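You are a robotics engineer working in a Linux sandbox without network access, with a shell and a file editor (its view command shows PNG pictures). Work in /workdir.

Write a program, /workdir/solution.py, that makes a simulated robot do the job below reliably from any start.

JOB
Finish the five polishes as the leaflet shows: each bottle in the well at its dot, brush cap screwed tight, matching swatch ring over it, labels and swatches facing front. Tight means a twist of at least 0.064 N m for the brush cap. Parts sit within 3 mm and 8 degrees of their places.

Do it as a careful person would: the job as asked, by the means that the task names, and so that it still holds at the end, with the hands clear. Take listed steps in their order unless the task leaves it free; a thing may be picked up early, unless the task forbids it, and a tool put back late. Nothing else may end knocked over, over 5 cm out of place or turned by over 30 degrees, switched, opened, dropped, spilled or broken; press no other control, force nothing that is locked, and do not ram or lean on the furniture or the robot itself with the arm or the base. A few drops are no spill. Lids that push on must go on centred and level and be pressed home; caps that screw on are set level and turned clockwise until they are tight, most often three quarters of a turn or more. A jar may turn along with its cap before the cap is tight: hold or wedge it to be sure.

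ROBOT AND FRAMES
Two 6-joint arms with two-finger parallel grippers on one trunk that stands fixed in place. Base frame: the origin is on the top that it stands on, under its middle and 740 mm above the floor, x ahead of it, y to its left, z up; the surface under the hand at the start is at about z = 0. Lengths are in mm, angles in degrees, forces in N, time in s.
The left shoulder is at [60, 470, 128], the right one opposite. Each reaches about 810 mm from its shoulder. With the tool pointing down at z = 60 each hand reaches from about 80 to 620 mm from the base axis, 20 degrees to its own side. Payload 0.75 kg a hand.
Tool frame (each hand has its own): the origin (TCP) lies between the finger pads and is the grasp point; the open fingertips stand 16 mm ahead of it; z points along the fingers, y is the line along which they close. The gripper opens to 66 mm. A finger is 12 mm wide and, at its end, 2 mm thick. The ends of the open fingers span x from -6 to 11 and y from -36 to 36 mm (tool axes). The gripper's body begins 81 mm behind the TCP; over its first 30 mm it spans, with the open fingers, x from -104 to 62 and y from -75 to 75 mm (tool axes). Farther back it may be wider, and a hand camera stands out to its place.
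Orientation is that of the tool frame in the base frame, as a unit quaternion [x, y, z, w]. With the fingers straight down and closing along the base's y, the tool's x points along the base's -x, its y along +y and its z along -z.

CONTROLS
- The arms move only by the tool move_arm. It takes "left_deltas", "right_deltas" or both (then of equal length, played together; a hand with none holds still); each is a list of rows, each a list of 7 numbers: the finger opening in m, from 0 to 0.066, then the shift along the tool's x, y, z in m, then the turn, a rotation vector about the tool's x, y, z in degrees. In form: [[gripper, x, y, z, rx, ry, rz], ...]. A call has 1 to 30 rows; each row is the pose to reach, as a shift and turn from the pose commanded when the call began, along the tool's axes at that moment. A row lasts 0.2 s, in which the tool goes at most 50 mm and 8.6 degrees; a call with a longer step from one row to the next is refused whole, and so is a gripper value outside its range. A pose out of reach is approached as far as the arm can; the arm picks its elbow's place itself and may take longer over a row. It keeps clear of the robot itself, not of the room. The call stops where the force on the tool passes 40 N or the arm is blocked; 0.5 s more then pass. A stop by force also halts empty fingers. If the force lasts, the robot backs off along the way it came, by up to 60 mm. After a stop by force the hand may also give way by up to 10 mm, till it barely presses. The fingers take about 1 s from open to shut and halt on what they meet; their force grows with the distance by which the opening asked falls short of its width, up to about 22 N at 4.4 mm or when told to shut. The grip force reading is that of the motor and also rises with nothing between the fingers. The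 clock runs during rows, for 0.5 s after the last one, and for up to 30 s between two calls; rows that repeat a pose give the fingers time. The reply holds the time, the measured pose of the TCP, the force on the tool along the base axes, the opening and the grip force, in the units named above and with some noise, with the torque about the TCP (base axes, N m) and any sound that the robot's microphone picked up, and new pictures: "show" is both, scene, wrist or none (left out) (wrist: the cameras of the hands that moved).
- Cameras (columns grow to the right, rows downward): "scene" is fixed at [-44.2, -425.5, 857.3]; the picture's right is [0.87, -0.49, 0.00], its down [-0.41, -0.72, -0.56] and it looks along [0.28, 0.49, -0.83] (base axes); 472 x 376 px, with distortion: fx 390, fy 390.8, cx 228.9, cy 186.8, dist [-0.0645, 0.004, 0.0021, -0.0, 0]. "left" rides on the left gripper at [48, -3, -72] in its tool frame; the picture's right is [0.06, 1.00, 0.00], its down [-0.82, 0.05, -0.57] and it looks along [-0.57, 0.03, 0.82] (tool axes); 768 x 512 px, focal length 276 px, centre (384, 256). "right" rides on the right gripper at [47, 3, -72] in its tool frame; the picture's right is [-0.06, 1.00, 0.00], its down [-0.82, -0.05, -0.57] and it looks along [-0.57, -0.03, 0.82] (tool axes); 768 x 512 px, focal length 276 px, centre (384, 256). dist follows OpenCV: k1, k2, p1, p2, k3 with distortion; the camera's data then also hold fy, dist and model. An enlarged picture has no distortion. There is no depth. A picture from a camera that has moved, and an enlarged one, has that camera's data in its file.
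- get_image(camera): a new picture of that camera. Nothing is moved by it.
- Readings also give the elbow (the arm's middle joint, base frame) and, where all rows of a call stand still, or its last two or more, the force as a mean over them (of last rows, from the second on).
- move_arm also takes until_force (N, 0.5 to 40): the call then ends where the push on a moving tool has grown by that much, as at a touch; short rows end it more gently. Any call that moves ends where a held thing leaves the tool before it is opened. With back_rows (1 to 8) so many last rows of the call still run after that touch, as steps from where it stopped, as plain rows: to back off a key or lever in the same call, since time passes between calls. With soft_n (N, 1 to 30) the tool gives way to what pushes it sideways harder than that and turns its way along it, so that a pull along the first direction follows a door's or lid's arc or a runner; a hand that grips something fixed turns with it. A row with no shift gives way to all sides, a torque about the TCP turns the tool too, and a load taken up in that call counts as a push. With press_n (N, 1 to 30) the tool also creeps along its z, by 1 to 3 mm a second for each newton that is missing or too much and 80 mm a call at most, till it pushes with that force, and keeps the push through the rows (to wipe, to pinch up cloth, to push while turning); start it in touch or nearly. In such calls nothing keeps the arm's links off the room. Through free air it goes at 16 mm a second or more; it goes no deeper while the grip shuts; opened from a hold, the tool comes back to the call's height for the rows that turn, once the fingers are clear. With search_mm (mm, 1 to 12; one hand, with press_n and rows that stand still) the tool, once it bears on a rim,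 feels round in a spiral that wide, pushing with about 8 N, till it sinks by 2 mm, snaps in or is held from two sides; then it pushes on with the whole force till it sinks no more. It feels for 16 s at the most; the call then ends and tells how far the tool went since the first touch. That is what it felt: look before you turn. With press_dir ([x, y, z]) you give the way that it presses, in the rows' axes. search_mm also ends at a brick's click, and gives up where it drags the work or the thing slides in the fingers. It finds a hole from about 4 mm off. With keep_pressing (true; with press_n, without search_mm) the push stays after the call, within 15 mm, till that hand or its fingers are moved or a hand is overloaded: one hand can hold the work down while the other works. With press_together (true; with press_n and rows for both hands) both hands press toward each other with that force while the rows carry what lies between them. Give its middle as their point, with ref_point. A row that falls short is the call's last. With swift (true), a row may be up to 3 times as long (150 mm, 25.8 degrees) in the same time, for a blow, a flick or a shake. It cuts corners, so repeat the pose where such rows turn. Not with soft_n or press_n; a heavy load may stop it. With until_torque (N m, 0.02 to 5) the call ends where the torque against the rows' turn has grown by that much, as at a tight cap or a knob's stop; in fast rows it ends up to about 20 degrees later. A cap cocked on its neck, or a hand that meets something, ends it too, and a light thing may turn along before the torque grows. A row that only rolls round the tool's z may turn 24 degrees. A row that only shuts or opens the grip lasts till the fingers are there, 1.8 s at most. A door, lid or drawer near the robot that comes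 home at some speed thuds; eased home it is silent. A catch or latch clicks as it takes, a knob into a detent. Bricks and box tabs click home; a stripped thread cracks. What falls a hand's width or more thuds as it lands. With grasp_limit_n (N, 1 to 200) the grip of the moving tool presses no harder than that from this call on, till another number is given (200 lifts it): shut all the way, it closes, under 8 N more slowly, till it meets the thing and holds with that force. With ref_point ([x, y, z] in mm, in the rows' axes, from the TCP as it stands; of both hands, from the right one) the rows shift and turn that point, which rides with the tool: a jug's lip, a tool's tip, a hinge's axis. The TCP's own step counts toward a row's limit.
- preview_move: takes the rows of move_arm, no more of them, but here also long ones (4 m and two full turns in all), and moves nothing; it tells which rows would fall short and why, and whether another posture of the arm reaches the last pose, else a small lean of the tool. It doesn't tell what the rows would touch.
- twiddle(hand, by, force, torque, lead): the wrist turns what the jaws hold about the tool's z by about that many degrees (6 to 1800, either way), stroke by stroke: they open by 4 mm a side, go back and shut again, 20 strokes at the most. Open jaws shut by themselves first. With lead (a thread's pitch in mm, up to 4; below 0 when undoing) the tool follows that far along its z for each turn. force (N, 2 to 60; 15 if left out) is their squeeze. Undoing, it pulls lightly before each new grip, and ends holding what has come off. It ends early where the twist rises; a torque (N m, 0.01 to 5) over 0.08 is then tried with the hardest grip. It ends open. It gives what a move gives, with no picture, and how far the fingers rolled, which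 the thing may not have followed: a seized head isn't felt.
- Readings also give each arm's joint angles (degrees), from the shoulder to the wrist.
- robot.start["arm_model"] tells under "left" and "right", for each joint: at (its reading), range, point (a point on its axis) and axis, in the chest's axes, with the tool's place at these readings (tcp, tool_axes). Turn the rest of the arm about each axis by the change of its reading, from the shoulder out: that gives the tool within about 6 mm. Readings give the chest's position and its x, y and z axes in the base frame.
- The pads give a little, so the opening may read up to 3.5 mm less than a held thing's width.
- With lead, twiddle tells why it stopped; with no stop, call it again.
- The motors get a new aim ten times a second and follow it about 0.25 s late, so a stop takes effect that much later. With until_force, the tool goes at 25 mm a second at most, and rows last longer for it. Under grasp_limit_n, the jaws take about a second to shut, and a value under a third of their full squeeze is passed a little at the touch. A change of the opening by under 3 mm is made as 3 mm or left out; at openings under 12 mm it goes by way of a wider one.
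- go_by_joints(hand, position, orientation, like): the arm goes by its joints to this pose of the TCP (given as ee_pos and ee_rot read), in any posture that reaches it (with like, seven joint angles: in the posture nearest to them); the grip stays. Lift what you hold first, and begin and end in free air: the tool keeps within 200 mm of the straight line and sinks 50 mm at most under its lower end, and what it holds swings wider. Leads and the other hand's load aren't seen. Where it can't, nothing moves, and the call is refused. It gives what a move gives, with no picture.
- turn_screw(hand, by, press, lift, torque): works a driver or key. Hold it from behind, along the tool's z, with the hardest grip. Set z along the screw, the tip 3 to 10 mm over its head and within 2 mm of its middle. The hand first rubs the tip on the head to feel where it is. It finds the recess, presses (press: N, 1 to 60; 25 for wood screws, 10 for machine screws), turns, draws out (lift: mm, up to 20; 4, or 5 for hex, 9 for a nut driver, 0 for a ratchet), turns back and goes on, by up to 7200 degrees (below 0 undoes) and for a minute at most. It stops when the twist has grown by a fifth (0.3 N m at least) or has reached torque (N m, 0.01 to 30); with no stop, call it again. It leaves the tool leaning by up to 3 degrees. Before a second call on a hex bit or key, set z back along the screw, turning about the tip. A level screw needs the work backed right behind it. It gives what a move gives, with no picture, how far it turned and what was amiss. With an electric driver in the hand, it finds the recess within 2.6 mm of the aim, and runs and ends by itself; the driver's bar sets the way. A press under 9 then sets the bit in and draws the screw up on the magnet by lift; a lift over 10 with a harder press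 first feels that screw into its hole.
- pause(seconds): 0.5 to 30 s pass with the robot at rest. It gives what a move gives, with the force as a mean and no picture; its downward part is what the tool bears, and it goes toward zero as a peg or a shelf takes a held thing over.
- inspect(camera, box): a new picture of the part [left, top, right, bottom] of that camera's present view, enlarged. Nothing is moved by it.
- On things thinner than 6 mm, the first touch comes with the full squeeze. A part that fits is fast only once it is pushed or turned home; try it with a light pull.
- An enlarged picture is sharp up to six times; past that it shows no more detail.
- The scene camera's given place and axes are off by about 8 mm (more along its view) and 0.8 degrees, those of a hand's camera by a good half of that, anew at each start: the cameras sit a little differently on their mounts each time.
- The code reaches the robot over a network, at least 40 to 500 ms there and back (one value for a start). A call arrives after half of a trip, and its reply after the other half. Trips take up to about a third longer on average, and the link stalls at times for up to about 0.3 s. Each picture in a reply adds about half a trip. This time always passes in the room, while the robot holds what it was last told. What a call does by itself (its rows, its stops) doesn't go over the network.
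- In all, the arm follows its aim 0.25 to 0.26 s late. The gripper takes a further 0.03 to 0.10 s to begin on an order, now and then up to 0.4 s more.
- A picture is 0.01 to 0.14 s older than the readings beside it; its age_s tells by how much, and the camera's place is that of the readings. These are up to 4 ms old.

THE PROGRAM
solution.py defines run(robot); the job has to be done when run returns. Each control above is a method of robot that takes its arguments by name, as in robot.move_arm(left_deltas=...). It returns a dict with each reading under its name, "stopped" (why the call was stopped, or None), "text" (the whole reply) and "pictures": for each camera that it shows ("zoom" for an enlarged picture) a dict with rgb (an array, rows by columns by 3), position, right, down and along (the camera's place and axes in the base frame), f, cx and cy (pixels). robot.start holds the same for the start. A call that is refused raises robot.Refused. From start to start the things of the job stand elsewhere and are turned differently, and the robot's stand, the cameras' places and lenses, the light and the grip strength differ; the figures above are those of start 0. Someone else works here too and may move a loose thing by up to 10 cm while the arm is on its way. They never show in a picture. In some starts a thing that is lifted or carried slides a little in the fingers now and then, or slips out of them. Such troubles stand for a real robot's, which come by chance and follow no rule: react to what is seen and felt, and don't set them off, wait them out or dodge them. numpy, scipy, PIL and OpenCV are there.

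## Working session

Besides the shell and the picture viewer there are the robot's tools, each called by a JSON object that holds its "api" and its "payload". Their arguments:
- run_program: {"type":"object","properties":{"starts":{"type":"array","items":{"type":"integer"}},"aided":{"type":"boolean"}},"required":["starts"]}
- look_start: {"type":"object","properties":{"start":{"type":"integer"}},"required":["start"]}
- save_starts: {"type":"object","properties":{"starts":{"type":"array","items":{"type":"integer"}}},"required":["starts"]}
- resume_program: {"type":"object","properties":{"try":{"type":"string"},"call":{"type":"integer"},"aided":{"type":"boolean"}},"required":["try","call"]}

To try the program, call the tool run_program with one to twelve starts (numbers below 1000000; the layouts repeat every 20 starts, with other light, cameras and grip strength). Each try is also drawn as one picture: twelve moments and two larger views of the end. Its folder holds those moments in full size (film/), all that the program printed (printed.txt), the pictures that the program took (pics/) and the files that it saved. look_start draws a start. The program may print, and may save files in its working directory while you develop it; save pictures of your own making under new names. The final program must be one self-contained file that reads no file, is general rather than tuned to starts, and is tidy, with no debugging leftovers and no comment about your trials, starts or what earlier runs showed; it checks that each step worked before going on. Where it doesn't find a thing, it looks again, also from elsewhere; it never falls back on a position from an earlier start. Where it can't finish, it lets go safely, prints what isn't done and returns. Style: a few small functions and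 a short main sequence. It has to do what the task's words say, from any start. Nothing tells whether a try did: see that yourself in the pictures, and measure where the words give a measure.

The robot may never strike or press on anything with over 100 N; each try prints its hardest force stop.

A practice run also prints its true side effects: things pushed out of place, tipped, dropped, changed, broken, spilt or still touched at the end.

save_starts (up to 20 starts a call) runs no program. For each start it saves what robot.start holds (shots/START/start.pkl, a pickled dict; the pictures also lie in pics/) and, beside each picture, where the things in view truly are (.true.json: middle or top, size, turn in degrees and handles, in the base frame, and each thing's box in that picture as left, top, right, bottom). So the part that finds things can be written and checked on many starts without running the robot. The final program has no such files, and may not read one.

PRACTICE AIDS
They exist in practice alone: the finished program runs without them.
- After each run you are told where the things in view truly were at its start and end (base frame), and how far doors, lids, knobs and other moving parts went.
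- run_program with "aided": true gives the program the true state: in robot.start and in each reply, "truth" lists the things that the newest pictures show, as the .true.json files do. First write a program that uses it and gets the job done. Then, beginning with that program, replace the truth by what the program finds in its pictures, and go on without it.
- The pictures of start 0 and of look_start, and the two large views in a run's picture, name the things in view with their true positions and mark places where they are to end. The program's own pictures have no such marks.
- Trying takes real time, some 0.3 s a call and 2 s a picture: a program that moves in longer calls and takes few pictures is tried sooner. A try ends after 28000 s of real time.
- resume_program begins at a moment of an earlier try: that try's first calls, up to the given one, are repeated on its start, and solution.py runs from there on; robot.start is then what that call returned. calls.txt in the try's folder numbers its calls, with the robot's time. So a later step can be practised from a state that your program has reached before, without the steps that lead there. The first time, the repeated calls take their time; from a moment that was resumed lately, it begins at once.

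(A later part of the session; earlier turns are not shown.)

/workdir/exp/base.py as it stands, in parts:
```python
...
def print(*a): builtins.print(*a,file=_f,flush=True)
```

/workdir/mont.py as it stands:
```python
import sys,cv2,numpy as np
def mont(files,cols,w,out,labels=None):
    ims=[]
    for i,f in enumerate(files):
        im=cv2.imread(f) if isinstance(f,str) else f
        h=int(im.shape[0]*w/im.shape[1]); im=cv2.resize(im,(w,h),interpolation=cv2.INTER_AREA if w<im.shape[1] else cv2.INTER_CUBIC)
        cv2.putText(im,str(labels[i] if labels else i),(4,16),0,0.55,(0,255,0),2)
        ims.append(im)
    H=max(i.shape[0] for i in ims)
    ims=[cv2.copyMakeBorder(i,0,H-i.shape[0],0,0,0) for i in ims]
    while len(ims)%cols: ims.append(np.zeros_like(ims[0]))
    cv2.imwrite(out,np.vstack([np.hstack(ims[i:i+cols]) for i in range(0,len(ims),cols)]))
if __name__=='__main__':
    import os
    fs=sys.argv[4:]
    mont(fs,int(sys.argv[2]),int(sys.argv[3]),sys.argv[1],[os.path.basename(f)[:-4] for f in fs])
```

View /tmp/m.png

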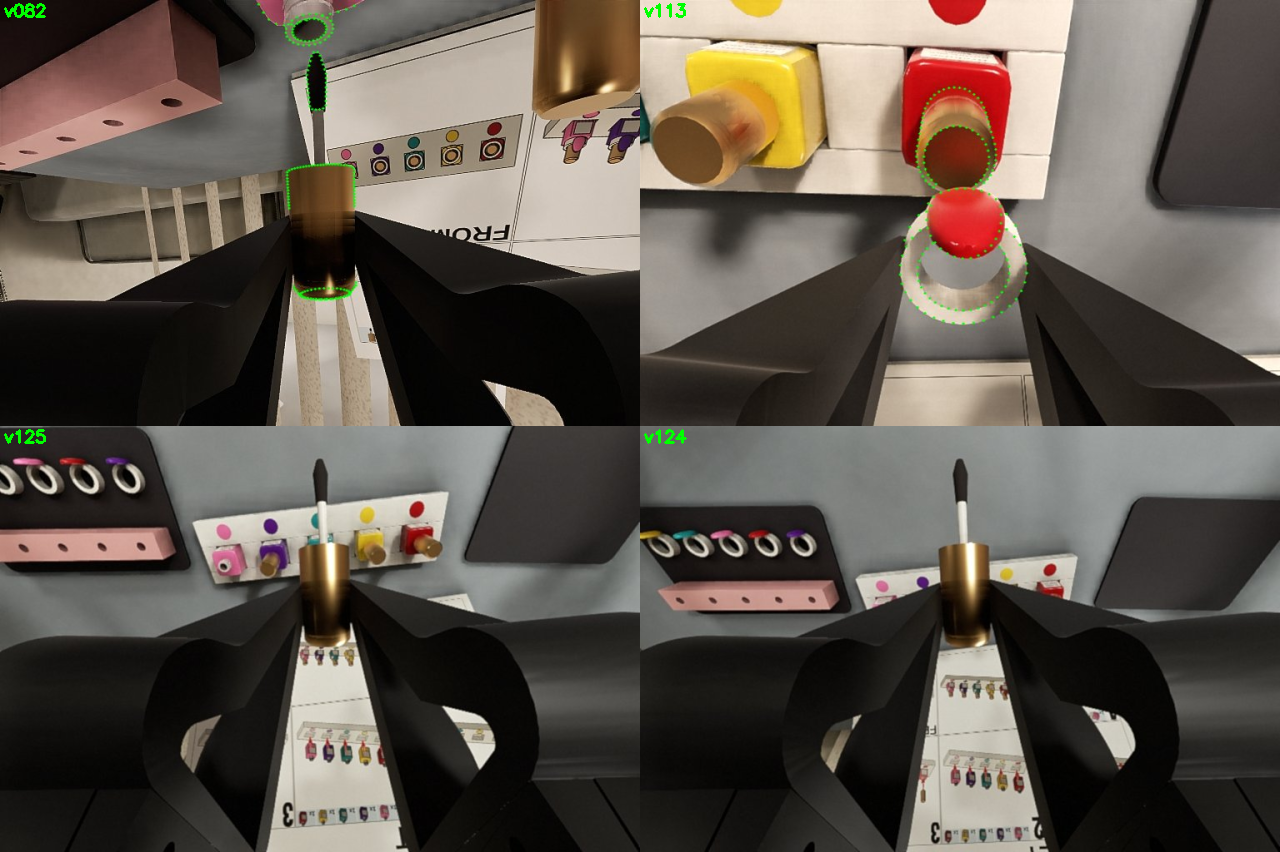

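```bash
cd /workdir; cat src/a_shapes.py | sed -n 75,293p
```

```text
def span(reach, step):
    return np.arange(-(reach // step), reach // step + 1) * step


# ---------------------------------------------------------------- shapes
# Edges are rows of point and direction, in the thing's own frame. Its front is at -y.

BOARD, HOLDER = 6, 38


def hoop(radius, z, count=24, at=(0, 0)):
    angle = np.arange(count) * 2 * np.pi / count
    x, y, zero = np.cos(angle), np.sin(angle), np.zeros(count)
    return np.c_[at[0] + radius * x, at[1] + radius * y, np.add(z, zero), -y, x, zero]


def line(a, b, count):
    a, step = np.array(a, float), np.subtract(b, a)
    return np.c_[a + np.linspace(.1, .9, count)[:, None] * step, np.tile(step / norm(step), (count, 1))]


def oblong(x, y, z, count, at=(0, 0)):
    corners = np.array([[-x, -y, z], [x, -y, z], [x, y, z], [-x, y, z]]) + [*at, 0]
    return np.vstack([line(corners[i - 1], corners[i], count[i % 2]) for i in range(4)])


def rounded_square(half, z):
    corner = hoop(5, z, 12, (half - 5, half - 5))[:4, :3]
    return np.vstack([put(spin(angle), corner) for angle in (0, 90, 180, 270)])


def outline(corners, eye, count):
    """Edges spread evenly along the silhouette of a convex body."""
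    rays = corners - eye
    ahead = rays.mean(0) / norm(rays.mean(0))
    across = np.cross(ahead, (.3, .5, .8))
    flat = rays @ np.c_[across, np.cross(ahead, across)] / (rays @ ahead)[:, None]
    hull = cv2.convexHull(flat.astype("f4") * 1000, returnPoints=False).ravel()
    hull = np.r_[hull, hull[0]]
    way = np.r_[0, np.cumsum(norm(np.diff(flat[hull], axis=0), axis=1))]
    index, share = np.divmod(np.interp((np.arange(count) + .5) * way[-1] / count, way, range(len(way))), 1)
    index = index.astype(int)
    steps = np.diff(corners[hull], axis=0)[index]
    return np.c_[corners[hull][index] + steps * share[:, None], steps / norm(steps, axis=1)[:, None]]


def near_side(edges, eye):
    return edges[((eye - edges[:, :3])[:, :2] * edges[:, :2]).sum(1) > 0]


def standing(height):
    return frame((0, 0, height))


def lying(height, tilt=90):
    return frame((0, 0, height), (tilt, 0, 0))


# A shape lists where its colour shows (painted), how it rests as a rule (stance) and after a fall, and how it is held:
# the spot on the pads that meets its axis, the height of the fingertips, and the tool's turns and leans.


class Bottle:
    name, width, height, neck = "bottle", 30, 36, 47
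    body = np.vstack([rounded_square(*ring) for ring in ((12.55, 0), (14.8, 1.8), (14.8, 34.6), (13.5, 36))])
    solids = body, hoop(6.5, (neck, height) * 6, 12)[:, :3]
    corners = np.vstack(solids)
    painted = hoop(11, height - 3, 12)[:, :3]
    middle, yaws = (0, 0, 26), np.arange(0, 90, 10)
    stance, fallen = standing(BOARD), [standing(10), lying(22), lying(6, 17), lying(6, 17) @ spin(45)]
    pad, tips, turns, leans, lying_leans = (3, 0, 6), 18, np.arange(0, 360, 90), (0, 10, 20), (-42, 46, 52, 90, -90)
    label = grid((-8, -4, 0, 4, 8), [-15.2], (17, 20, 23, 26, 29, 31))

    @staticmethod
    def edges(eye):
        return np.vstack([outline(Bottle.body, eye, 60), hoop(6.08, Bottle.neck), hoop(4.37, Bottle.neck),
                          near_side(hoop(6.08, Bottle.height), eye)])


class LyingBottle(Bottle):
    """The neck tells which way it points."""
    painted, middle = grid((-7, 7), (-7, 7), (7, 13)), (0, 0, 16)

    @staticmethod
    def edges(eye):
        neck = outline(np.vstack([hoop(6.3, z)[:, :3] for z in (Bottle.height, Bottle.neck)]), eye, 40)
        edges = np.vstack([neck, hoop(4.37, Bottle.neck)]) if eye[2] > Bottle.neck + .3 * norm(eye) else neck
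        past = (edges[:, 2:3] - Bottle.height) / np.maximum(edges[:, 2:3] - eye[2], 1e-3)
        off_axis = abs(edges[:, :2] + past * (eye[:2] - edges[:, :2])).max(1)
        return np.vstack([outline(Bottle.body, eye, 60), edges[off_axis > min(14, np.median(off_axis))]])


class Cap:
    name, width, height, brush = "cap", 18, 34, 28
    body = np.vstack([hoop(*ring, 32)[:, :3] for ring in ((9, 0), (9, 31.6), (7.2, height))])
    solids = body, hoop(2.5, (-brush, 0) * 4, 8)[:, :3]
    corners = np.vstack(solids)
    painted = grid((-3, 3), (-3, 3), (12, 22, 32))
    middle, yaws = (0, 0, 22), [0]
    stance = standing(HOLDER)
    fallen = [stance, lying(BOARD + 9), lying(30), lying(HOLDER + 9), lying(25, 115), lying(35, 135), lying(20, 70)]
    pad, tips, turns, leans, lying_leans = (3, 0, 6), 9, np.arange(0, 360, 15), (15, 25, 35, 45, 55), (55, 65, 90, -90, 115)

    @staticmethod
    def edges(eye):
        top = [hoop(7.2, Cap.height, 32)] if eye[2] > Cap.height + 10 else []
        return np.vstack([outline(Cap.body, eye, 56), *top])


class LyingCap(Cap):
    """The stem tells which way it points."""
    stem = np.vstack([hoop(1.4, -15, 12), hoop(1.4, -3, 12)])[:, :3]
    painted = grid((-8.2, -7.2, -1, 1, 7.2, 8.2), [0], (4, 12, 22, 29))

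    @staticmethod
    def edges(eye):
        body = Cap.edges(eye)
        return np.vstack([body[body[:, 2] > .5], near_side(hoop(9, 0), eye), outline(LyingCap.stem, eye, 20)])


class HeldCap(Cap):
    """The brush tells how it sits in the fingers."""
    tuft = np.vstack([hoop(*ring, 16)[:, :3] for ring in ((2.05, -16), (2.5, -23.5), (.9, -28.3))])

    @staticmethod
    def edges(eye):
        tuft = outline(HeldCap.tuft, eye, 30)
        return np.vstack([outline(Cap.body, eye, 130), hoop(7.2, Cap.height, 32),
                          tuft[tuft[:, 2] < -9 * (eye[2] + 15) / norm(eye[:2]) - 1]])


class Ring:
    name, width, height = "ring", 27, 9
    egg = np.array([(7 * x * (1 - .2 * z), 0, 12.8 * z) for x, z in hoop(1, 0)[:, :2]])
    body = np.vstack([egg + (0, -13.3, 13), egg + (0, -15.6, 13), .42 * egg + (0, -17.1, 13)])
    solids = np.vstack([hoop(13.5, 0), hoop(13.5, height)])[:, :3], body
    corners = np.vstack(solids)
    painted = grid((-3, 0, 3), [-14.8], (13, 17, 20))
    middle, yaws = (0, -15, 14), np.arange(0, 360, 10)
    stance, fallen = standing(BOARD), [standing(4), standing(21), lying(10, 22), lying(10, -22)]
    pad, tips, turns, leans, lying_leans = (4, 0, 12), 1.5, (75, 90, 105, 255, 270, 285), (0, 10, 20), ()

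    @staticmethod
    def edges(eye):
        hoops = np.vstack([hoop(13.5, Ring.height, 36), hoop(9.75, Ring.height, 36), near_side(hoop(13.5, 0), eye)])
        rays = eye - hoops[:, :3]
        x, _, z = (hoops[:, :3] + rays * (-14.4 - hoops[:, 1:2]) / rays[:, 1:2]).T
        behind_swatch = (eye[1] < -14.4) & (np.hypot(x / 7.3, (z - 13) / 13.5) < 1)
        return np.vstack([hoops[~behind_swatch], outline(Ring.body, eye, 28)])


class Swatch(Ring):
    """It alone tells how the ring is turned."""
    painted = .8 * Ring.egg + (0, -14.5, 13)

    @staticmethod
    def edges(eye):
        return outline(Ring.body, eye, 48)


def seen_as(shape, pose):
    return {Bottle: LyingBottle, Cap: LyingCap}.get(shape, shape) if tilt_of(pose) > 45 else shape


class Rack:
    half, floor = np.array([150, 38.4, 21]), 9.3
    colours = ("red", "yellow", "teal", "purple", "pink")
    dots, wells = grid(span(116, 58), [-24.6], [21]), grid(span(116, 58), [6.4], [floor])
    top = np.vstack([hoop(8.7, 21, 24, dot[:2]) for dot in dots] + [oblong(*half, (8, 30))]
                    + [oblong(15.85, 15.85, 21, (6, 6), well[:2]) for well in wells])

    @staticmethod
    def edges(eye):
        return Rack.top


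class Leaflet:
    """It leans back behind the rack. Its frame is at the middle of its foot, with z up along the sheet."""
    lean, corners = frame(turn=(0, 30, 0)), [(0, -213, 0), (150, 213, 320)]
    rules = np.vstack([line((0, y, 0), (0, y, 270), 12) for y in (-211, -68, 68, 211)]
                      + [line((0, -211, z), (0, 211, z), count) for z, count in ((0, 40), (143, 16))])
    painted = grid([0], span(190, 38), (20, 110))

    @staticmethod
    def edges(eye):
        return Leaflet.rules


class Fingers:
    """The gripper, in the tool frame."""
    tip, open = 16, 66

    @staticmethod
    def corners(gap):
        """One finger's outline: up its inner edge, across its tip and down its ridge."""
        return np.array([[-10.4, 2.3, -14], [-.83, 0, 16], [9.08, 0, 15.9], [9.08, 1.38, 15.9],
                         [13.16, 9.84, -4.1]]) + (0, gap / 2, 0)

    @staticmethod
    def edges(eye):
        pairs = [Fingers.corners(Fingers.open) * (1, side, 1) for side in (1, -1)]
        return np.vstack([line(c[i], c[i + 1], 14) for c in pairs for i in (0, 1, 3)])

    @staticmethod
    @cache
    def bulk(gap):
        """Points on the outside of the fingers, the body and the cameras."""
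        back = np.array([0, 6, 13, 20, 30, 45, 60])
        fingers = [np.c_[-.8 - .32 * back + x * (9.9 + .52 * back), side * (gap / 2 + y * (1.4 + .42 * back)), 16 - back]
                   for x in (0, .5, 1) for y in (0, 1) for side in (1, -1)]
        return np.vstack(fingers + [grid((40, 62), (-10, 10), (-62, -85)), grid((-28, 28), span(75, 25), (-81, -111)),
                                    grid((-60, -85, -110), span(32, 32), (-109, -153)), hoop(40, -190, 8)[:, :3]])

    @staticmethod
    def shadow(gap):
        """Points round all that one finger hides from the hand's camera."""
        root = np.array([[-34, 8, -88], [-34, 90, -88], [17, 20, -24], [12, 90, -34]]) + (0, gap / 2, 0)
        return np.vstack([Fingers.corners(gap), root])
```

```bash
cd /workdir; awk '$1>=745 && $1<=860' runs/026_start343/log.txt | cut -c1-170 | grep -v "spot "
```

```text
 748 c465 v95 see gold cap 0.57 [ 1.45 -1.19  1.62 -8.42 -0.69  0.07]
 753 c468 v95 settle 1 [-1.47 -0.01  0.86]
 756 c469 v95 scoop -22.99 [-0.61  2.21 -0.36 -0.5   0.49  0.31] [1.8, 0.0, 4.8]
 758 c471 v96 swept [ 0.29 -0.14  0.61  0.12  0.05 -0.11] [7.5, 5.7, -2.0]
 760 c473 v97 gap 16.80 [  0.27   6.97   1.39 -22.97   0.05  -0.36]
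 762 c474 v97 END 19.78 [198.51 -13.51   9.  ] 90.00 [ 74.03  43.66  72.29  -1.14  64.79 119.46]
 773 c476 v98 in hand gold cap 0.84 0.84 [ 0.12 -0.52  0.16 -0.31  0.12 -0.11]
 775 c477 v98 settle 0 [ 0.08 -0.32 -0.02]
 777 c478 v98 lowered -4 [-0.08  0.15  4.05] [-1.2, -5.3, 10.3]
 784 c482 v99 see gold cap 0.86 [-0.31 -0.01 -0.74  0.03 -0.22  0.32]
 784 c482 v99 PLAN gold cap 24 18.88 right lean 65.00 [ 83.25  55.89  53.72 -20.83  87.39 -47.02]
 792 c485 v100 see gold cap 0.95 [-0.11  0.59  0.21 -0.01 -0.23  0.  ]
 797 c487 v100 settle 1 [ 0.67 -0.12  1.38]
 799 c488 v100 scoop -0.00 [ 0.55 -0.14 -1.38 -0.05  0.07  0.08] [-1.3, -5.9, 8.5]
 801 c490 v101 gap 16.50 [ 0.3   0.01 -1.48  0.14  0.15 -0.09]
 803 c491 v101 END 13.83 [313.05 -61.16  56.49] 0.00 [  36.57   54.36   64.04   57.18   95.75 -123.47]
 808 c493 v102 in hand gold cap 0.84 0.81 [-0.04  0.49  0.45  1.22 -0.11 -0.  ]
 808 c493 v102 see pink bottle 0.76 [ 0.2  -1.39 -1.44  0.3  -0.54 -0.93]
 812 c495 v102 settle 1 [ 0.16  0.3  -0.03]
 813 c496 v102 lowered 19 [ 0.61  0.58 -0.4 ] [-1.8, -1.6, 2.6]
 815 c497 v102 lowered 10 [0.4  0.6  0.13] [-1.3, -2.3, 3.4]
 815 c498 v103 in hand gold cap 0.98 0.98 [ 0.01 -0.22  0.06 -0.33 -0.07 -0.05]
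 815 c498 v103 hovering 10.75 tilt 0.49
 815 c498 v103 see pink bottle 0.82 [ 0.47  0.83 -0.99  0.48 -0.75  0.78]
 819 c501 v103 lined up 3 [ 0.28 -0.14] over 5.23
 821 c502 v103 PECK 1 [ 0.2   0.55 -0.28] aim [0. 0. 0.]
 822 c504 v104 in hand gold cap 1.00 0.95 [ 0.02  0.12  0.08 -0.44 -0.04 -0.03]
 822 c504 v104 hovering 5.00 tilt 0.62
 822 c504 v104 see pink bottle 0.57 [ 0.81  0.71 -1.03 -1.11 -1.75  4.2 ]
 824 c505 v104 lined up 1 [0.03 0.22] over 4.16
 826 c506 v104 PECK 2 [-0.31  0.59 -0.19] aim [-0.27  0.16 -0.05]
 827 c508 v105 in hand gold cap 1.00 0.96 [-0.01 -0.08 -0.03  0.09 -0.04 -0.02]
 827 c508 v105 hovering 6.75 tilt 0.17
 827 c508 v105 see pink bottle 0.82 [-0.97 -0.43 -1.21  0.08 -0.56 -2.48]
 830 c510 v105 lined up 2 [-0.27 -0.05] over 9.67
 832 c511 v105 PECK 3 [-1.54 -0.13 -4.22] aim [-0.07  0.04 -0.02]
 832 c512 v106 in hand gold cap 0.28 0.37 [ -0.02  -4.08  -6.   -14.92  -0.09  -0.04]
 832 c512 v106 hovering 14.50 tilt 1.99
 832 c512 v106 see pink bottle 0.43 [ 0.24 -1.52 -0.58 -0.98 -0.2  -0.6 ]
 832 c512 v106 TROUBLE the brush has missed the bottle
 837 c514 v106 ===== seat_cap pink
 837 c514 v106 END 13.20 [313.05 -61.16  56.49] 0.00 [  36.49   54.61   64.06   57.58   95.96 -123.98]
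 838 c516 v107 in hand gold cap 0.64 0.49 [-0.07 -0.06 -0.09  0.21  0.07  0.09]
 838 c516 v107 see pink bottle 0.06 [-8.88 -3.31 -1.64 -0.94  0.12  0.36]
 852 c523 v110 TROUBLE the rack is not as it was
 855 c525 v110 ===== seat_cap pink
 855 c525 v110 END 15.48 [313.84 -60.63  56.3 ] 0.00 [ 81.2   40.57  90.29 -75.73  71.28 127.99]
 858 c527 v111 in hand gold cap 0.65 0.64 [-0.04 -0.06 -0.09  0.13  0.14  0.19]
 858 c527 v111 see pink bottle 0.04 [ 1.56  5.22  0.17  0.33  0.63 -0.08]
```

```bash
cd /workdir; python3 mont.py /tmp/m.png 3 460 runs/026_start343/v10{2,3,4,5,6,7}.jpg; awk '$1>=560 && $1<=640' runs/026_start347/log.txt | cut -c1-170 | grep -v "spot "
```

```text
 560 c324 v69 in hand gold cap 0.87 0.86 [-0.14  0.96  0.41  0.68  0.35  0.06]
 564 c327 v69 settle 2 [-0.82  0.14 -0.46]
 566 c328 v69 lowered -4 [ 0.62 -1.1   6.03] [-0.6, -6.6, 17.0]
 571 c332 v70 see gold cap 0.89 [-0.62  0.03 -0.44  0.01  0.1  -0.37]
 571 c332 v70 PLAN gold cap 24 18.59 left lean 55.00 [-88.7   33.6  100.08  54.6   27.53  94.19]
 586 c336 v71 see gold cap 0.99 [-0.57 -0.39 -3.18  0.01  0.52 -0.  ]
 591 c340 v71 settle 3 [-0.94  1.13 -1.62]
 594 c341 v71 scoop -0.00 [-0.04 -0.52  0.06  0.41  0.2  -0.44] [-2.0, 4.4, 8.0]
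 596 c343 v72 gap 16.90 [ 1.03 -1.05  0.77 -0.02  0.51 -0.33]
 598 c344 v72 END 13.00 [ 395.8  -113.3    58.88] 0.00 [-70.95  51.69  62.52  64.35  29.16 -79.09]
 607 c347 v73 in hand gold cap 0.77 0.86 [ 0.48 -0.04 -0.8   1.37  0.04  0.15]
 607 c347 v73 see red bottle 0.57 [ 2.45 -3.96 -3.23  0.32  0.06  0.82]
 614 c352 v73 settle 4 [ 0.26  0.91 -1.07]
 616 c353 v73 lowered 19 [-0.45 -1.14 -1.87] [0.4, -1.7, 3.7]
 617 c354 v73 lowered 10 [-0.49 -0.83 -2.31] [0.2, -1.1, 3.4]
 617 c355 v74 in hand gold cap 1.00 1.00 [ 0.03 -0.32  0.09 -1.18  0.02  0.04]
 617 c355 v74 hovering 6.75 tilt 1.12
 617 c355 v74 see red bottle 0.50 [ 3.97  5.89 -1.    0.7  -3.28 -3.92]
 617 c355 v74 TROUBLE the brush has missed the bottle
 622 c357 v74 ===== seat_cap red
 622 c357 v74 END 11.18 [ 395.8  -113.3    58.88] 0.00 [-71.01  51.56  62.75  64.81  29.   -79.4 ]
 624 c359 v75 in hand gold cap 0.89 0.83 [-0.02  0.4  -0.06  1.19  0.1   0.14]
 624 c359 v75 see red bottle 0.86 [-3.37 -6.15 -3.51  0.55  0.06  3.34]
 627 c361 v75 settle 1 [ 0.21 -0.78  1.1 ]
 629 c362 v75 lowered 19 [ 0.61  0.61 -0.15] [-0.7, 1.3, 4.5]
 630 c363 v75 lowered 10 [ 0.87 -0.51  0.81] [0.1, -2.2, 4.3]
 630 c364 v76 in hand gold cap 1.00 1.00 [ 0.03 -0.38  0.07 -1.22 -0.13 -0.07]
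 630 c364 v76 hovering 10.50 tilt 1.30
 630 c364 v76 see red bottle 0.47 [ 4.56  7.13  0.98 -0.91  1.39  1.35]
 630 c364 v76 TROUBLE the brush has missed the bottle
 634 c366 v76 ===== seat_cap red
 634 c366 v76 END 11.40 [ 395.8  -113.3    58.88] 0.00 [-74.43  57.96  50.67  61.99  46.65 -84.51]
 636 c368 v77 in hand gold cap 0.91 0.78 [-0.04  0.32 -0.06  1.04  0.09  0.21]
 636 c368 v77 see red bottle 0.94 [-4.55 -6.8  -3.36  0.23 -0.28 -2.41]
```

View /tmp/m.png

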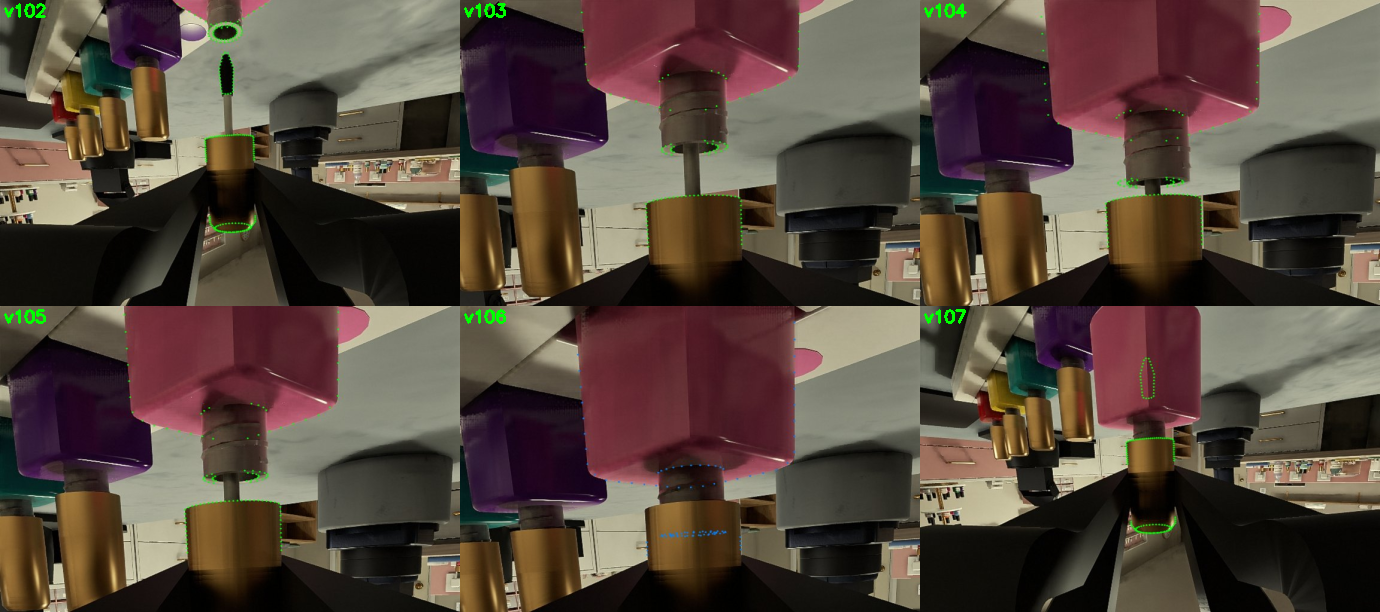

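```bash
cd /workdir; python3 mont.py /tmp/m.png 3 460 runs/026_start347/v07{3,4,5,6,7,8}.jpg; grep -n "TROUBLE\|STOPPED" runs/026_start347/log.txt | cut -c1-140; awk '$1>=455 && $1<=475' runs/026_start337/log.txt | cut -c1-170 | grep -v "spot " | head -30
```

```text
279: 617 c355 v74 TROUBLE the brush has missed the bottle
290: 630 c364 v76 TROUBLE the brush has missed the bottle
301: 646 c376 v78 TROUBLE the brush has missed the bottle
306: 677 c398 v88 TROUBLE the rack is nowhere to be seen
317: 692 c410 v90 TROUBLE the brush has missed the bottle
332: 767 c453 v104 TROUBLE the rack is nowhere to be seen
337: 798 c475 v114 TROUBLE the rack is nowhere to be seen
348: 813 c486 v116 TROUBLE the brush has missed the bottle
359: 830 c499 v118 TROUBLE the brush has missed the bottle
380: 862 c524 v122 TROUBLE the brush has missed the bottle
401: 936 c560 v128 TROUBLE the brush has missed the bottle
412: 953 c573 v130 TROUBLE the brush has missed the bottle
423: 966 c582 v132 TROUBLE the brush has missed the bottle
 470 c302 v71 see gold cap 0.64 [-2.14 -0.75 -0.38 -0.01  1.93 -0.  ]
 470 c302 v71 TROUBLE there is no room for that grasp of the gold cap
 473 c304 v71 ===== seat_cap pink
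 473 c304 v71 TROUBLE neither hand can take the gold cap
```

View /tmp/m.png

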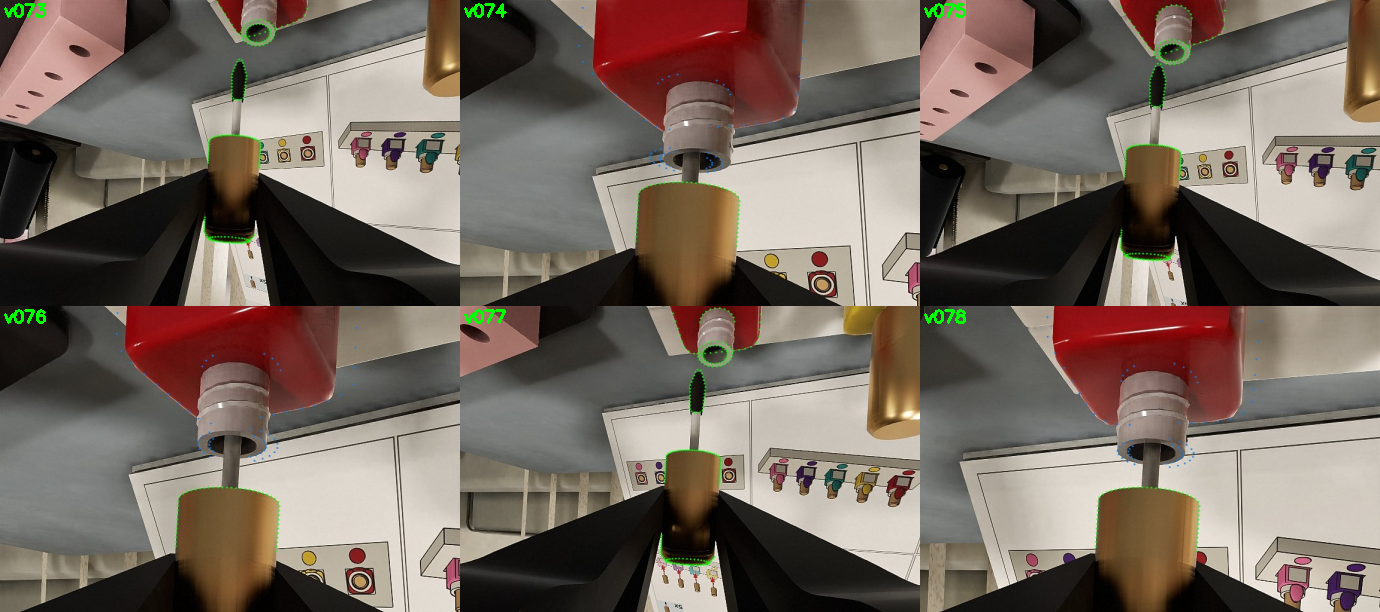

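```bash
cd /workdir; awk '$1>=425 && $1<=490' runs/026_start337/log.txt | cut -c1-170 | grep -v "spot " | tail -22; python3 mont.py /tmp/m.png 2 640 runs/026_start337/v07{0,1}.jpg; cat > /tmp/pk.py <<'E'
import sys,glob,re
for f in sorted(glob.glob('/workdir/runs/%s_start*/log.txt'%sys.argv[1])):
    out=[];cur=None
    for l in open(f):
        w=l.split()
        if '=====' in l:
            if cur and cur[2]: out.append(cur)
            cur=[w[-1][:3],cur[1] if cur else '',0,''] if 'seat_cap' in l else None
        if cur is None: continue
        if 'PLAN' in l: cur[1]=w[w.index('lean')-1][0]+w[w.index('lean')+1][:2]
        if 'PECK' in l: cur[2]+=1
        if 'TROUBLE' in l: cur[3]='!'
    print(f[-11:-8],' '.join('%s/%s:%d%s'%tuple(c) for c in out))
E
python3 /tmp/pk.py 026; python3 /tmp/pk.py 025
```

```text
 438 c285 v67 see purple bottle 0.91 [ 0.48 -1.06 -0.16 -0.57 -0.08  1.2 ]
 442 c289 v67 settle 3 [-0.72  0.5   0.88]
 444 c290 v67 lowered 19 [-0.47  0.04  0.51] [-1.1, -1.6, 2.9]
 445 c291 v67 lowered 10 [0.42 0.87 2.33] [2.0, 2.2, 5.3]
 445 c292 v68 in hand gold cap 0.97 0.98 [ 0.03  0.03 -0.    0.05 -0.03  0.03]
 445 c292 v68 hovering 11.00 tilt 0.20
 445 c292 v68 see purple bottle 0.90 [-0.24 -0.02 -0.46 -0.    0.42  0.26]
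 445 c292 v68 lined up 0 [-0.14 -0.22] over 12.59
 447 c293 v68 PECK 1 [-0.19 -0.46 -4.41] aim [0. 0. 0.]
 447 c294 v69 in hand gold cap 0.70 0.66 [-0.17 -0.1   0.05  1.01 -0.26  0.1 ]
 447 c294 v69 hovering -4.00 tilt 1.43
 454 c299 v70 see rack 1.00 [-0.13 -0.54 -0.37 -0.25 -0.1   0.  ]
 454 c299 v70 see gold cap 0.90 [1.12 0.02 0.46 0.08 0.24 0.46]
 454 c299 v70 RIM [1.12 0.02 5.45 0.53 0.4  0.46] 0.26
 454 c299 v70 ===== seat_cap pink
 454 c299 v70 PLAN gold cap 40 65.65 right lean 90.00 [  8.79  24.22 103.16   1.22  52.97 -75.82]
 470 c302 v71 see gold cap 0.64 [-2.14 -0.75 -0.38 -0.01  1.93 -0.  ]
 470 c302 v71 TROUBLE there is no room for that grasp of the gold cap
 473 c304 v71 ===== seat_cap pink
 473 c304 v71 TROUBLE neither hand can take the gold cap
 483 c306 v71 ===== seat_cap pink
 483 c306 v71 TROUBLE neither hand can take the gold cap
328 red/r35:1 yel/r25:1 tea/r15:12 pur/r15:4 pin/r55:1
334 red/r25:1 yel/r15:10 tea/r15:5 pur/r15:14! pur/r15:5
337 red/r25:2 yel/r15:2 tea/r15:2 pur/r15:1
341 red/r45:14! red/r45:2 yel/r25:3 tea/r15:1 pur/r15:5 pin/r65:3
342 red/r15:5 yel/r15:3 tea/r15:3 pur/r15:3 pin/r65:3
343 red/r35:1 yel/r25:2 tea/r15:5 pur/r15:14! pur/r15:2 pin/r65:3!
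344 pin/r25:3 pur/r15:14! pur/r15:3! pur/r15:1 tea/r15:10 yel/r15:2 red/r65:3
345 red/r35:3 yel/r25:14! yel/r25:3 tea/r15:6 pur/r15:9 pin/r15:8
346 pin/r45:14! pin/r45:13 pur/r35:3 tea/r15:10 yel/r15:1 red/r15:1
347 pin/r45:2 pur/r25:3 tea/r15:1 yel/r15:4 red/l55:2!
308 red/r35:3 yel/r25:6 tea/r15:1 pur/r15:1
312 red/r25:1 yel/r15:1 tea/r15:4 pin/r15:4 pur/r55:2
314 red/r25:1 yel/r15:6 tea/r15:7 pur/r15:2
317 red/r25:10 yel/r15:1! yel/r15:1! yel/r15:1 tea/r15:9 pur/r15:14! pur/r15:1 pin/l55:2
320 pin/l35:2 pur/r35:1 tea/r15:2 yel/r15:1 red/r15:8
321 red/r45:5 yel/r25:5 tea/r15:1 pur/r15:5 pin/r65:2
322 red/r15:2 yel/r15:14! yel/r15:3 tea/r15:14! tea/r15:2 pur/r15:2
326 pin/l45:2 pur/r35:5 tea/r15:4 yel/r15:9 red/r15:1
```

View /tmp/m.png

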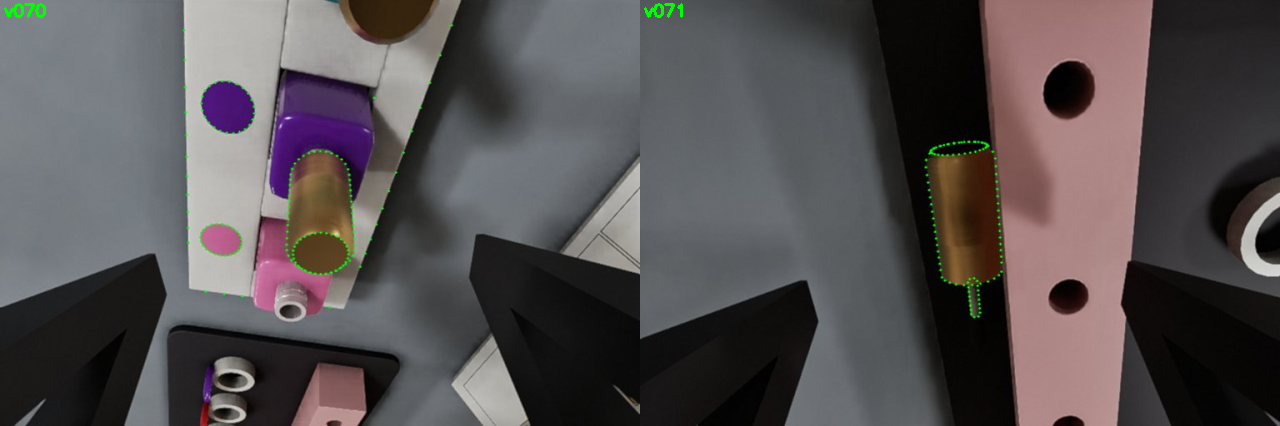

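```bash
cd /workdir; cat rv.py; cat t_ly.py; grep -h "scoop\|swept\|stray\| gap 1[5-9]" runs/025_start317/log.txt | tail -8 | cut -c1-150; grep -h "stray" runs/026_start337/log.txt | cut -c1-150; grep -h "  gold cap" runs/026_start337/log.txt runs/025_start317/log.txt | head -12
```

```text
"""Replay of logged views with the present sources."""
import pickle, glob, sys, time, os, re
for f in ('a_shapes','b_vision','c_arm','d_bench','e_job'): exec(open(f'/workdir/src/{f}.py').read())
np.set_printoptions(precision=2,suppress=True,linewidth=170)
from mont import mont
class _D:
    def __getattr__(s,n): return lambda *a,**k:None
DBG=_D()
_logs={}
def log(run):
    d=glob.glob(f'/workdir/runs/{run}')[0]
    if d not in _logs:
        L=pickle.load(open(d+'/log.pkl','rb')); L['dir']=d; L['pics']=sorted(p for p in glob.glob(d+'/pics/*.png') if not os.path.basename(p).startswith('000'))
        L['pics'].sort(key=lambda p:int(os.path.basename(p).split('_')[0])); _logs[d]=L
    return _logs[d]
def view(run,i,fingers=True):
    L=log(run); v=L['views'][i]; rgb=cv2.imread(L['pics'][i])[...,::-1].copy()
    V=View({'rgb':rgb,**v['lens']},v['camera'],v['zoom'])
    if fingers: V=V.without(put(v['tool'],Fingers.shadow(v['gap'])*(1,s,1)) for s in (1,-1))
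    return V,v
def draw(V,items,crop=None):
    im=(V.rgb*(.7+.3*V.clear[...,None]))[...,::-1].astype('u1').copy(); k=1
    if crop is not None:
        c=V.pixels(crop[0]); k=512/(2*crop[1]*V.scale(crop[0])); im=cv2.warpAffine(im,np.array([[k,0,256-k*c[0]],[0,k,256-k*c[1]]]),(512,512),flags=cv2.INTER_CUBIC)
    for n,(shape,pose) in enumerate(items):
        uv=V.trace(pose,shape.edges(V.eye(pose)))[0]
        if crop is not None: uv=(uv-c)*k+256
        for u in uv[(abs(uv)<2000).all(1)]: cv2.circle(im,tuple(int(a*8) for a in u),9,[(0,255,0),(255,160,0),(255,0,255)][n%3],-1,cv2.LINE_AA,3)
    return im
def lines(run): return open(log(run)['dir']+'/log.txt').read().split('\n')
RUNS19=[f'019_start{s}' for s in (121,123,124,125,130,132,136,139)]
def bench_at(run,i):
    """A bench in the state of view i."""
    import pickle as pk
    L=log(run); v=L['views'][i]
    class R: start=pk.load(open('/workdir/shots/%d/start.pkl'%(int(run.split('start')[1])%20),'rb')); Refused=Exception
    b=Bench(R); b.rack=v['rack']
    for p,pose in zip(b.parts,v['parts']): p.pose=None if pose is None else pose.copy(); p.front_known=True
    arm=b.left if v['side']=='left' else b.right
    arm.q=arm.joints(v['tool']); arm.gap=v['gap']; arm.hold=v['hold']; arm.held=None if v['held'] is None else b.parts[v['held']]
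    return b,arm
exec(open('/workdir/rv.py').read())
def leaflet(run):
    L=log(run); rack=next(v['rack'] for v in L['views'] if v['rack'] is not None)
    V,v=view(run,0); pose,fit=spot_rack(V); V.camera=rack@inv(pose)@V.camera
    return box(spot_leaflet(V,rack)[0],Leaflet.corners)
for run in ['025_start%d'%s for s in (308,314,322,321,312,317)]+['024_start%d'%s for s in (303,304,307)]:
    L=log(run)
    close=[int(l.split()[2][1:]) for l in lines(run) if 'stray gold cap 2.5' in l]
    first=next(k for k,v in enumerate(L['views']) if sum(p is not None for p in v['parts'][5:10])>=5 )
    b,arm=bench_at(run,first); b.fixtures.append(leaflet(run)); b.note_holder(); H=b.fixtures[1][0]
    c=[c for c in b.caps if c.lies][-1]; old=c.pose
    i=close[-1] if close and close[-1]<=first else max([k for k in close if k<=first],default=first-1); V,v=view(run,i); c.pose=None
    pose,fit=spot(b.unhidden(V),Cap,'gold',Cap.fallen,FALLEN,2); c.pose=pose
    print(run,i,'fit %.2f'%fit,c.middle,'holder frame',put(H,c.middle)[:2],'axis',(H@c.pose)[:3,2])
    for l in lines(run):
        if 'PLAN gold' in l and float(l.split('lean ')[1].split()[0])>80:
            k=int(l.split()[2][1:])+1; V,v=view(run,k)
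            b2,_=bench_at(run,k); c2=b2.parts[b.parts.index(c)]; c2.pose=c.pose.copy()
            po,f=track(b2.unhidden(V,c2),Cap,V.paint('gold'),[turned(c.pose,c.middle,a) for a in (0,-7,7)],8,STANDING,-np.inf,.3)
            print('     grab look',k,'%.2f'%f,put(H,put(po,(0,0,17)))[:2],(H@po)[:3,2]); break
    for o in b.caps:
        if o is not c: o.pose=None
    boxes=b.obstacles(c); a=b.right
    for h in c.holds():
        cost,tool=c.approach(a,h,boxes)
        if cost<np.inf:
            pts=put(tool,Fingers.bulk(c.opening)); rooms=(abs(pts@boxes[0][:,:3,:3].transpose(0,2,1)+boxes[0][:,None,:3,3])-boxes[1]).max(2).min(1)
            print('     lean %.0f cost %.0f roll %.0f leaflet %.0f holder %.1f min %.1f leeway %.0f'%(tilt_of(h@DOWN),cost,np.degrees(np.arcsin(tool[2,1])),rooms[1],rooms[2],rooms.min(),a.leeway(tool)))
 502 c328 v79 gap 16.80 [-0.08 -0.23 -0.11 -0.16 -0.09  0.05]
 531 c348 v83 gap 16.80 [-0.88  0.74  0.65 -0.21 -0.12 -0.03]
 620 c426 v97 gap 16.80 [ 0.09  0.59  2.26 -0.17 -0.19  0.04]
 750 c541 v118 scoop -22.99 [ 0.12  2.35 -6.64 -0.83  0.11 -0.4 ] [11.7, -0.1, 17.4]
 752 c543 v119 swept [-0.18  1.93 -2.16 -0.42  0.36 -0.04] [11.9, 1.1, 0.3]
 754 c545 v120 gap 16.80 [  0.88   7.8   -2.07 -23.62   0.08   0.1 ]
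 852 c597 v133 scoop -0.00 [ 0.63 -0.88 -1.31  0.12  0.06  0.28] [2.8, 0.6, 8.5]
 853 c599 v134 gap 16.80 [ 0.27  0.6  -1.33  0.09  0.32  0.03]
 268 c166 v43 stray gold cap 4 0.66 (array([ 420., -433.,   35.]), 123, 70)
 268 c167 v44 stray gold cap 4 0.64 (array([ 419., -435.,   36.]), 139, 55)
 282 c170 v46 stray gold cap 2.50 0.73 (array([ 419., -406.,   15.]), 90, -96)
 282 c170 v46   gold cap (array([ 403., -266.,   36.]), 0, 0, True)
 282 c170 v46   gold cap (array([ 399., -359.,   35.]), 0, 0, True)
 282 c170 v46   gold cap (array([ 401., -312.,   36.]), -1, 0, True)
 282 c170 v46   gold cap (array([ 395., -450.,   37.]), 0, 0, True)
 282 c170 v46   gold cap (array([ 419., -406.,   15.]), -6, 90, True)
 290 c164 v48   gold cap (array([ 402., -358.,   37.]), 0, 0, True)
 290 c164 v48   gold cap (array([ 404., -311.,   37.]), 0, 0, True)
 290 c164 v48   gold cap (array([ 406., -265.,   38.]), 0, 0, True)
 290 c164 v48   gold cap (array([ 395., -450.,   36.]), 0, 0, True)
 290 c164 v48   gold cap (array([ 422., -404.,   14.]), -7, 90, True)
```

```bash
cd /workdir; awk '/===== seat_cap purple/{f=1} f' runs/026_start344/log.txt | grep -v "spot \|settle\|lined up" | awk '{ $1="";$2=""; print}' | sed 's/gold cap//; s/purple bottle//; s/  */ /g' | head -92 | paste -sd' ' | sed 's/ v\([0-9]*\) in hand/\nv\1 in hand/g' | sed 's/ v[0-9]* / /g' | cut -c1-260
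```

```text
 ===== seat_cap purple  PLAN 24 6.04 right lean 15.00 [ 49.67 3.94 121.47 -14.59 44.77 61.47]  see 0.94 [ 0.09 0.33 -1.24 0.02 0.59 4.77]  gap 16.80 [-0.29 -0.05 0.54 -0.01 0.1 0.03]  END 3.02 [223.9 73.46 54.78] 0.00 [ 77.19 50.76 47.88 -10.66 70.72 53.94] 
v69 in hand 0.96 0.96 [-0.02 0.27 0.23 0.15 -0.22 -0.22]  see 0.90 [-1.12 0.92 2.01 0.66 0.18 0.69]  lowered 19 [ 0.84 -0.28 -2.42] [0.9, 3.3, 5.5]  lowered 10 [ 0.52 -0.34 -1.9 ] [0.4, 0.5, 4.1] 
v70 in hand 0.97 0.97 [-0.09 -0.02 0.12 -0.07 -0.07 -0.02]  hovering 9.00 tilt 0.28  see 0.89 [-0.35 1.21 2.62 1.5 0.2 1.11]  PECK 1 [ 1.38 0.53 -1.13] aim [0. 0. 0.] 
v71 in hand 0.98 1.00 [-0.06 0.02 0.01 0.09 0.43 0.01]  hovering 11.00 tilt 0.20  see 0.91 [ 0.22 -0.05 2.88 1.35 0.28 -0.25]  PECK 2 [-0.94 0.34 -0.48] aim [ 0.79 0.41 -1.21] 
v72 in hand 1.00 1.00 [ 0.08 0.01 0.04 0.02 -0.41 -0.04]  hovering 8.00 tilt 0.40  see 0.86 [ 0.15 -0. 2.9 1.88 0.11 -0.12]  PECK 3 [ 1.04 1.42 -0.42] aim [ 0.91 0.45 -1.35] 
v73 in hand 0.98 0.98 [-0.07 0.02 0.04 0.07 0.58 -0.09]  hovering 7.75 tilt 0.15  see 0.88 [ 0.98 -1.25 2.59 1.39 0.17 0.35]  PECK 4 [ 0.58 0.64 -0.19] aim [ 0.83 0.43 -1.21] 
v74 in hand 0.97 0.97 [-0.05 0.01 0.08 0.04 0.24 -0.04]  hovering 9.75 tilt 0.15  see 0.92 [ 0.4 -0.17 2.55 1.26 -0.18 0.96]  PECK 5 [-0.46 0.29 -0.32] aim [ 0.5 0.37 -1.18] 
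v75 in hand 0.98 0.97 [ 0.08 -0.02 0.11 -0.08 -0.49 0.04]  hovering 9.25 tilt 0.54  see 0.93 [ 0.18 -0.42 2.13 1.34 -0.38 0.11]  PECK 6 [0.67 0.88 0.06] aim [ 0.92 0.06 -0.82] 
v76 in hand 0.97 0.97 [-0.06 -0. 0.05 0.02 0.25 0.19]  hovering 13.25 tilt 0.93  see 0.87 [ 0.48 -0.64 1.7 1.24 -0.32 -1.27]  PECK 7 [-0.06 1.7 -0.19] aim [ 0.16 0.66 -0.44] 
v77 in hand 1.00 0.98 [-0.19 0. 0.04 -0.01 0.92 -0.26]  hovering 8.50 tilt 0.42  see 0.84 [-0.78 0.77 3.58 1.24 1.42 0.08]  PECK 8 [ 0.63 0.28 -0.3 ] aim [ 1.16 0.21 -2.05] 
v78 in hand 0.98 0.98 [-0.03 -0. 0.05 -0. 0.22 -0.07]  hovering 9.75 tilt 0.61  see 0.87 [ 0.39 0.12 2.15 1.4 -0.06 0.51]  PECK 9 [0.59 0.68 0.06] aim [ 1.2 0.53 -0.83] 
v79 in hand 0.98 0.98 [-0.01 0.02 0. 0.06 0.17 -0.12]  hovering 9.00 tilt 0.84  see 0.92 [ 0.04 -0.23 2.25 1.33 -0.21 0.39]  PECK 10 [-0.13 0.95 -0.18] aim [-0.05 0.61 -0.91] 
v80 in hand 0.98 1.00 [ 0.06 -0.03 0.08 -0.08 -0.28 0.11]  hovering 12.50 tilt 0.80  see 0.88 [ 0.11 0.09 2.52 1.37 -0.29 0.19]  PECK 11 [ 0.18 1.77 -0.04] aim [ 1.11 -0.32 -1.16] 
v81 in hand 1.00 1.00 [-0.01 0.01 -0.01 0.03 0.24 -0.05]  hovering 14.00 tilt 0.61  see 0.85 [ 0.04 0. 2.1 1.23 -0.3 -0.21]  PECK 12 [ 0.28 1.13 -0.22] aim [ 0.78 1.09 -0.8 ] 
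v82 in hand 0.98 0.98 [-0.04 -0. 0.02 -0.05 0.03 -0.05]  hovering 9.25 tilt 0.92  see 0.95 [-0.31 0.13 2.3 1.23 -0.23 0.35]  PECK 13 [ 0.4 1.01 -0.18] aim [-0.11 -0.11 -0.96] 
v83 in hand 0.98 0.98 [ 0.04 -0.02 0.06 -0.06 -0.13 -0.12]  hovering 8.75 tilt 0.94  see 0.87 [-0.02 0.14 2.59 1.38 -0.01 -1.17]  PECK 14 [ 0.26 -0.04 -0.13] aim [ 1.76 0.22 -1.21] 
v84 in hand 0.98 0.98 [-0.03 0.02 0.08 0.06 -0.08 -0.09]  hovering 10.75 tilt 0.53  see 0.87 [-0.15 0.08 2.56 1.33 0.08 0.13]  TROUBLE the cap does not slip over the neck  ===== seat_cap purple  END 8.41 [223.9 73.46 54.78] 0.00 [73.43 45.81 57.1 0.94 59.32 1.
v85 in hand 0.95 0.95 [ 0.03 -0. -0.08 -0.03 0.18 0.07]  see 0.95 [-0.44 -1.21 1.79 0.78 -0.05 -1.35]  lowered 19 [-0.04 0.72 -0.12] [0.4, 4.0, 5.2]  lowered 10 [0.57 0.86 0.09] [0.4, 2.1, 5.2] 
v86 in hand 0.93 0.93 [-0.03 0.03 0.07 0.07 -0.12 -0.04]  hovering 11.50 tilt 0.20  see 0.94 [ 0.07 -0.11 1.48 0.54 0.42 -0.01]  PECK 1 [-0.26 1.27 -0.34] aim [0. 0. 0.] 
v87 in hand 0.95 0.95 [-0.04 -0.02 0.08 -0.05 0.01 0.03]  hovering 5.25 tilt 0.29  see 0.90 [-0.85 0.38 2.05 1.02 1.19 -0.63]  PECK 2 [-0.27 -0.89 -0.08] aim [ 0.18 0.61 -0.77] 
v88 in hand 0.97 0.95 [ 0.1 0.02 -0.06 0.03 -0.09 -0.09]  hovering 8.00 tilt 0.43  see 0.73 [ 3.36 -1.49 1.8 -1.4 -4.54 0.81]  PECK 3 [0.3 1.04 0.94] aim [ 0.13 0.43 -0.55] 
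v89 in hand 0.98 0.98 [-0.18 0.01 0.14 0.09 0.44 -0.01]  hovering 11.00 tilt 1.07  see 0.96 [-3.24 0.98 3.41 0.58 5.91 0.11]  TROUBLE the brush has missed the bottle  ===== seat_cap purple
```

```bash
cd /workdir; for s in 328 341 345 346; do grep -B1 "TROUBLE the rack is not" runs/026_start$s/log.txt | grep "gold cap" | sed "s/^/$s/"; done | cut -c1-120; python3 mont.py /tmp/m.png 3 460 runs/026_start328/v137.jpg runs/026_start341/v138.jpg runs/026_start345/v124.jpg runs/026_start345/v150.jpg runs/026_start346/v155.jpg runs/026_start344/v014.jpg
```

```text
3281311 c726 v137 see gold cap 0.09 [-0.05 -0.02 -1.49 -0.12  0.12 -0.03]
3411060 c630 v113 see gold cap 0.41 [ 1.36  1.01 -1.01  0.73 -2.07 -0.41]
3411270 c749 v138 see gold cap 0.39 [-0.02 -0.17 -1.18  0.17  0.18  0.75]
3411277 c755 v140 see gold cap 0.39 [-1.15 -0.45 -0.59  0.17  0.24  0.35]
3411285 c761 v142 see gold cap 0.26 [-0.92 -0.69 -0.52  0.21  0.21  0.08]
3411293 c767 v144 see gold cap 0.40 [-1.28 -0.57 -0.63  0.25  0.24 -0.41]
3411300 c773 v146 see gold cap 0.26 [-1.17 -0.84 -0.45  0.16  0.23  0.05]
3451143 c700 v124 see gold cap 0.40 [ 0.57  1.14 -1.12  1.24 -1.37  1.48]
3451347 c824 v150 see gold cap 0.39 [ 0.88 -0.73 -1.73  0.13  0.38 -0.75]
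3461331 c885 v154 see gold cap 0.12 [ 0.05  1.65 -3.01  2.14 -1.26  1.74]
3461349 c895 v157 see gold cap 0.36 [-0.08 -1.83 -1.8  -0.32 -0.03  0.4 ]
```

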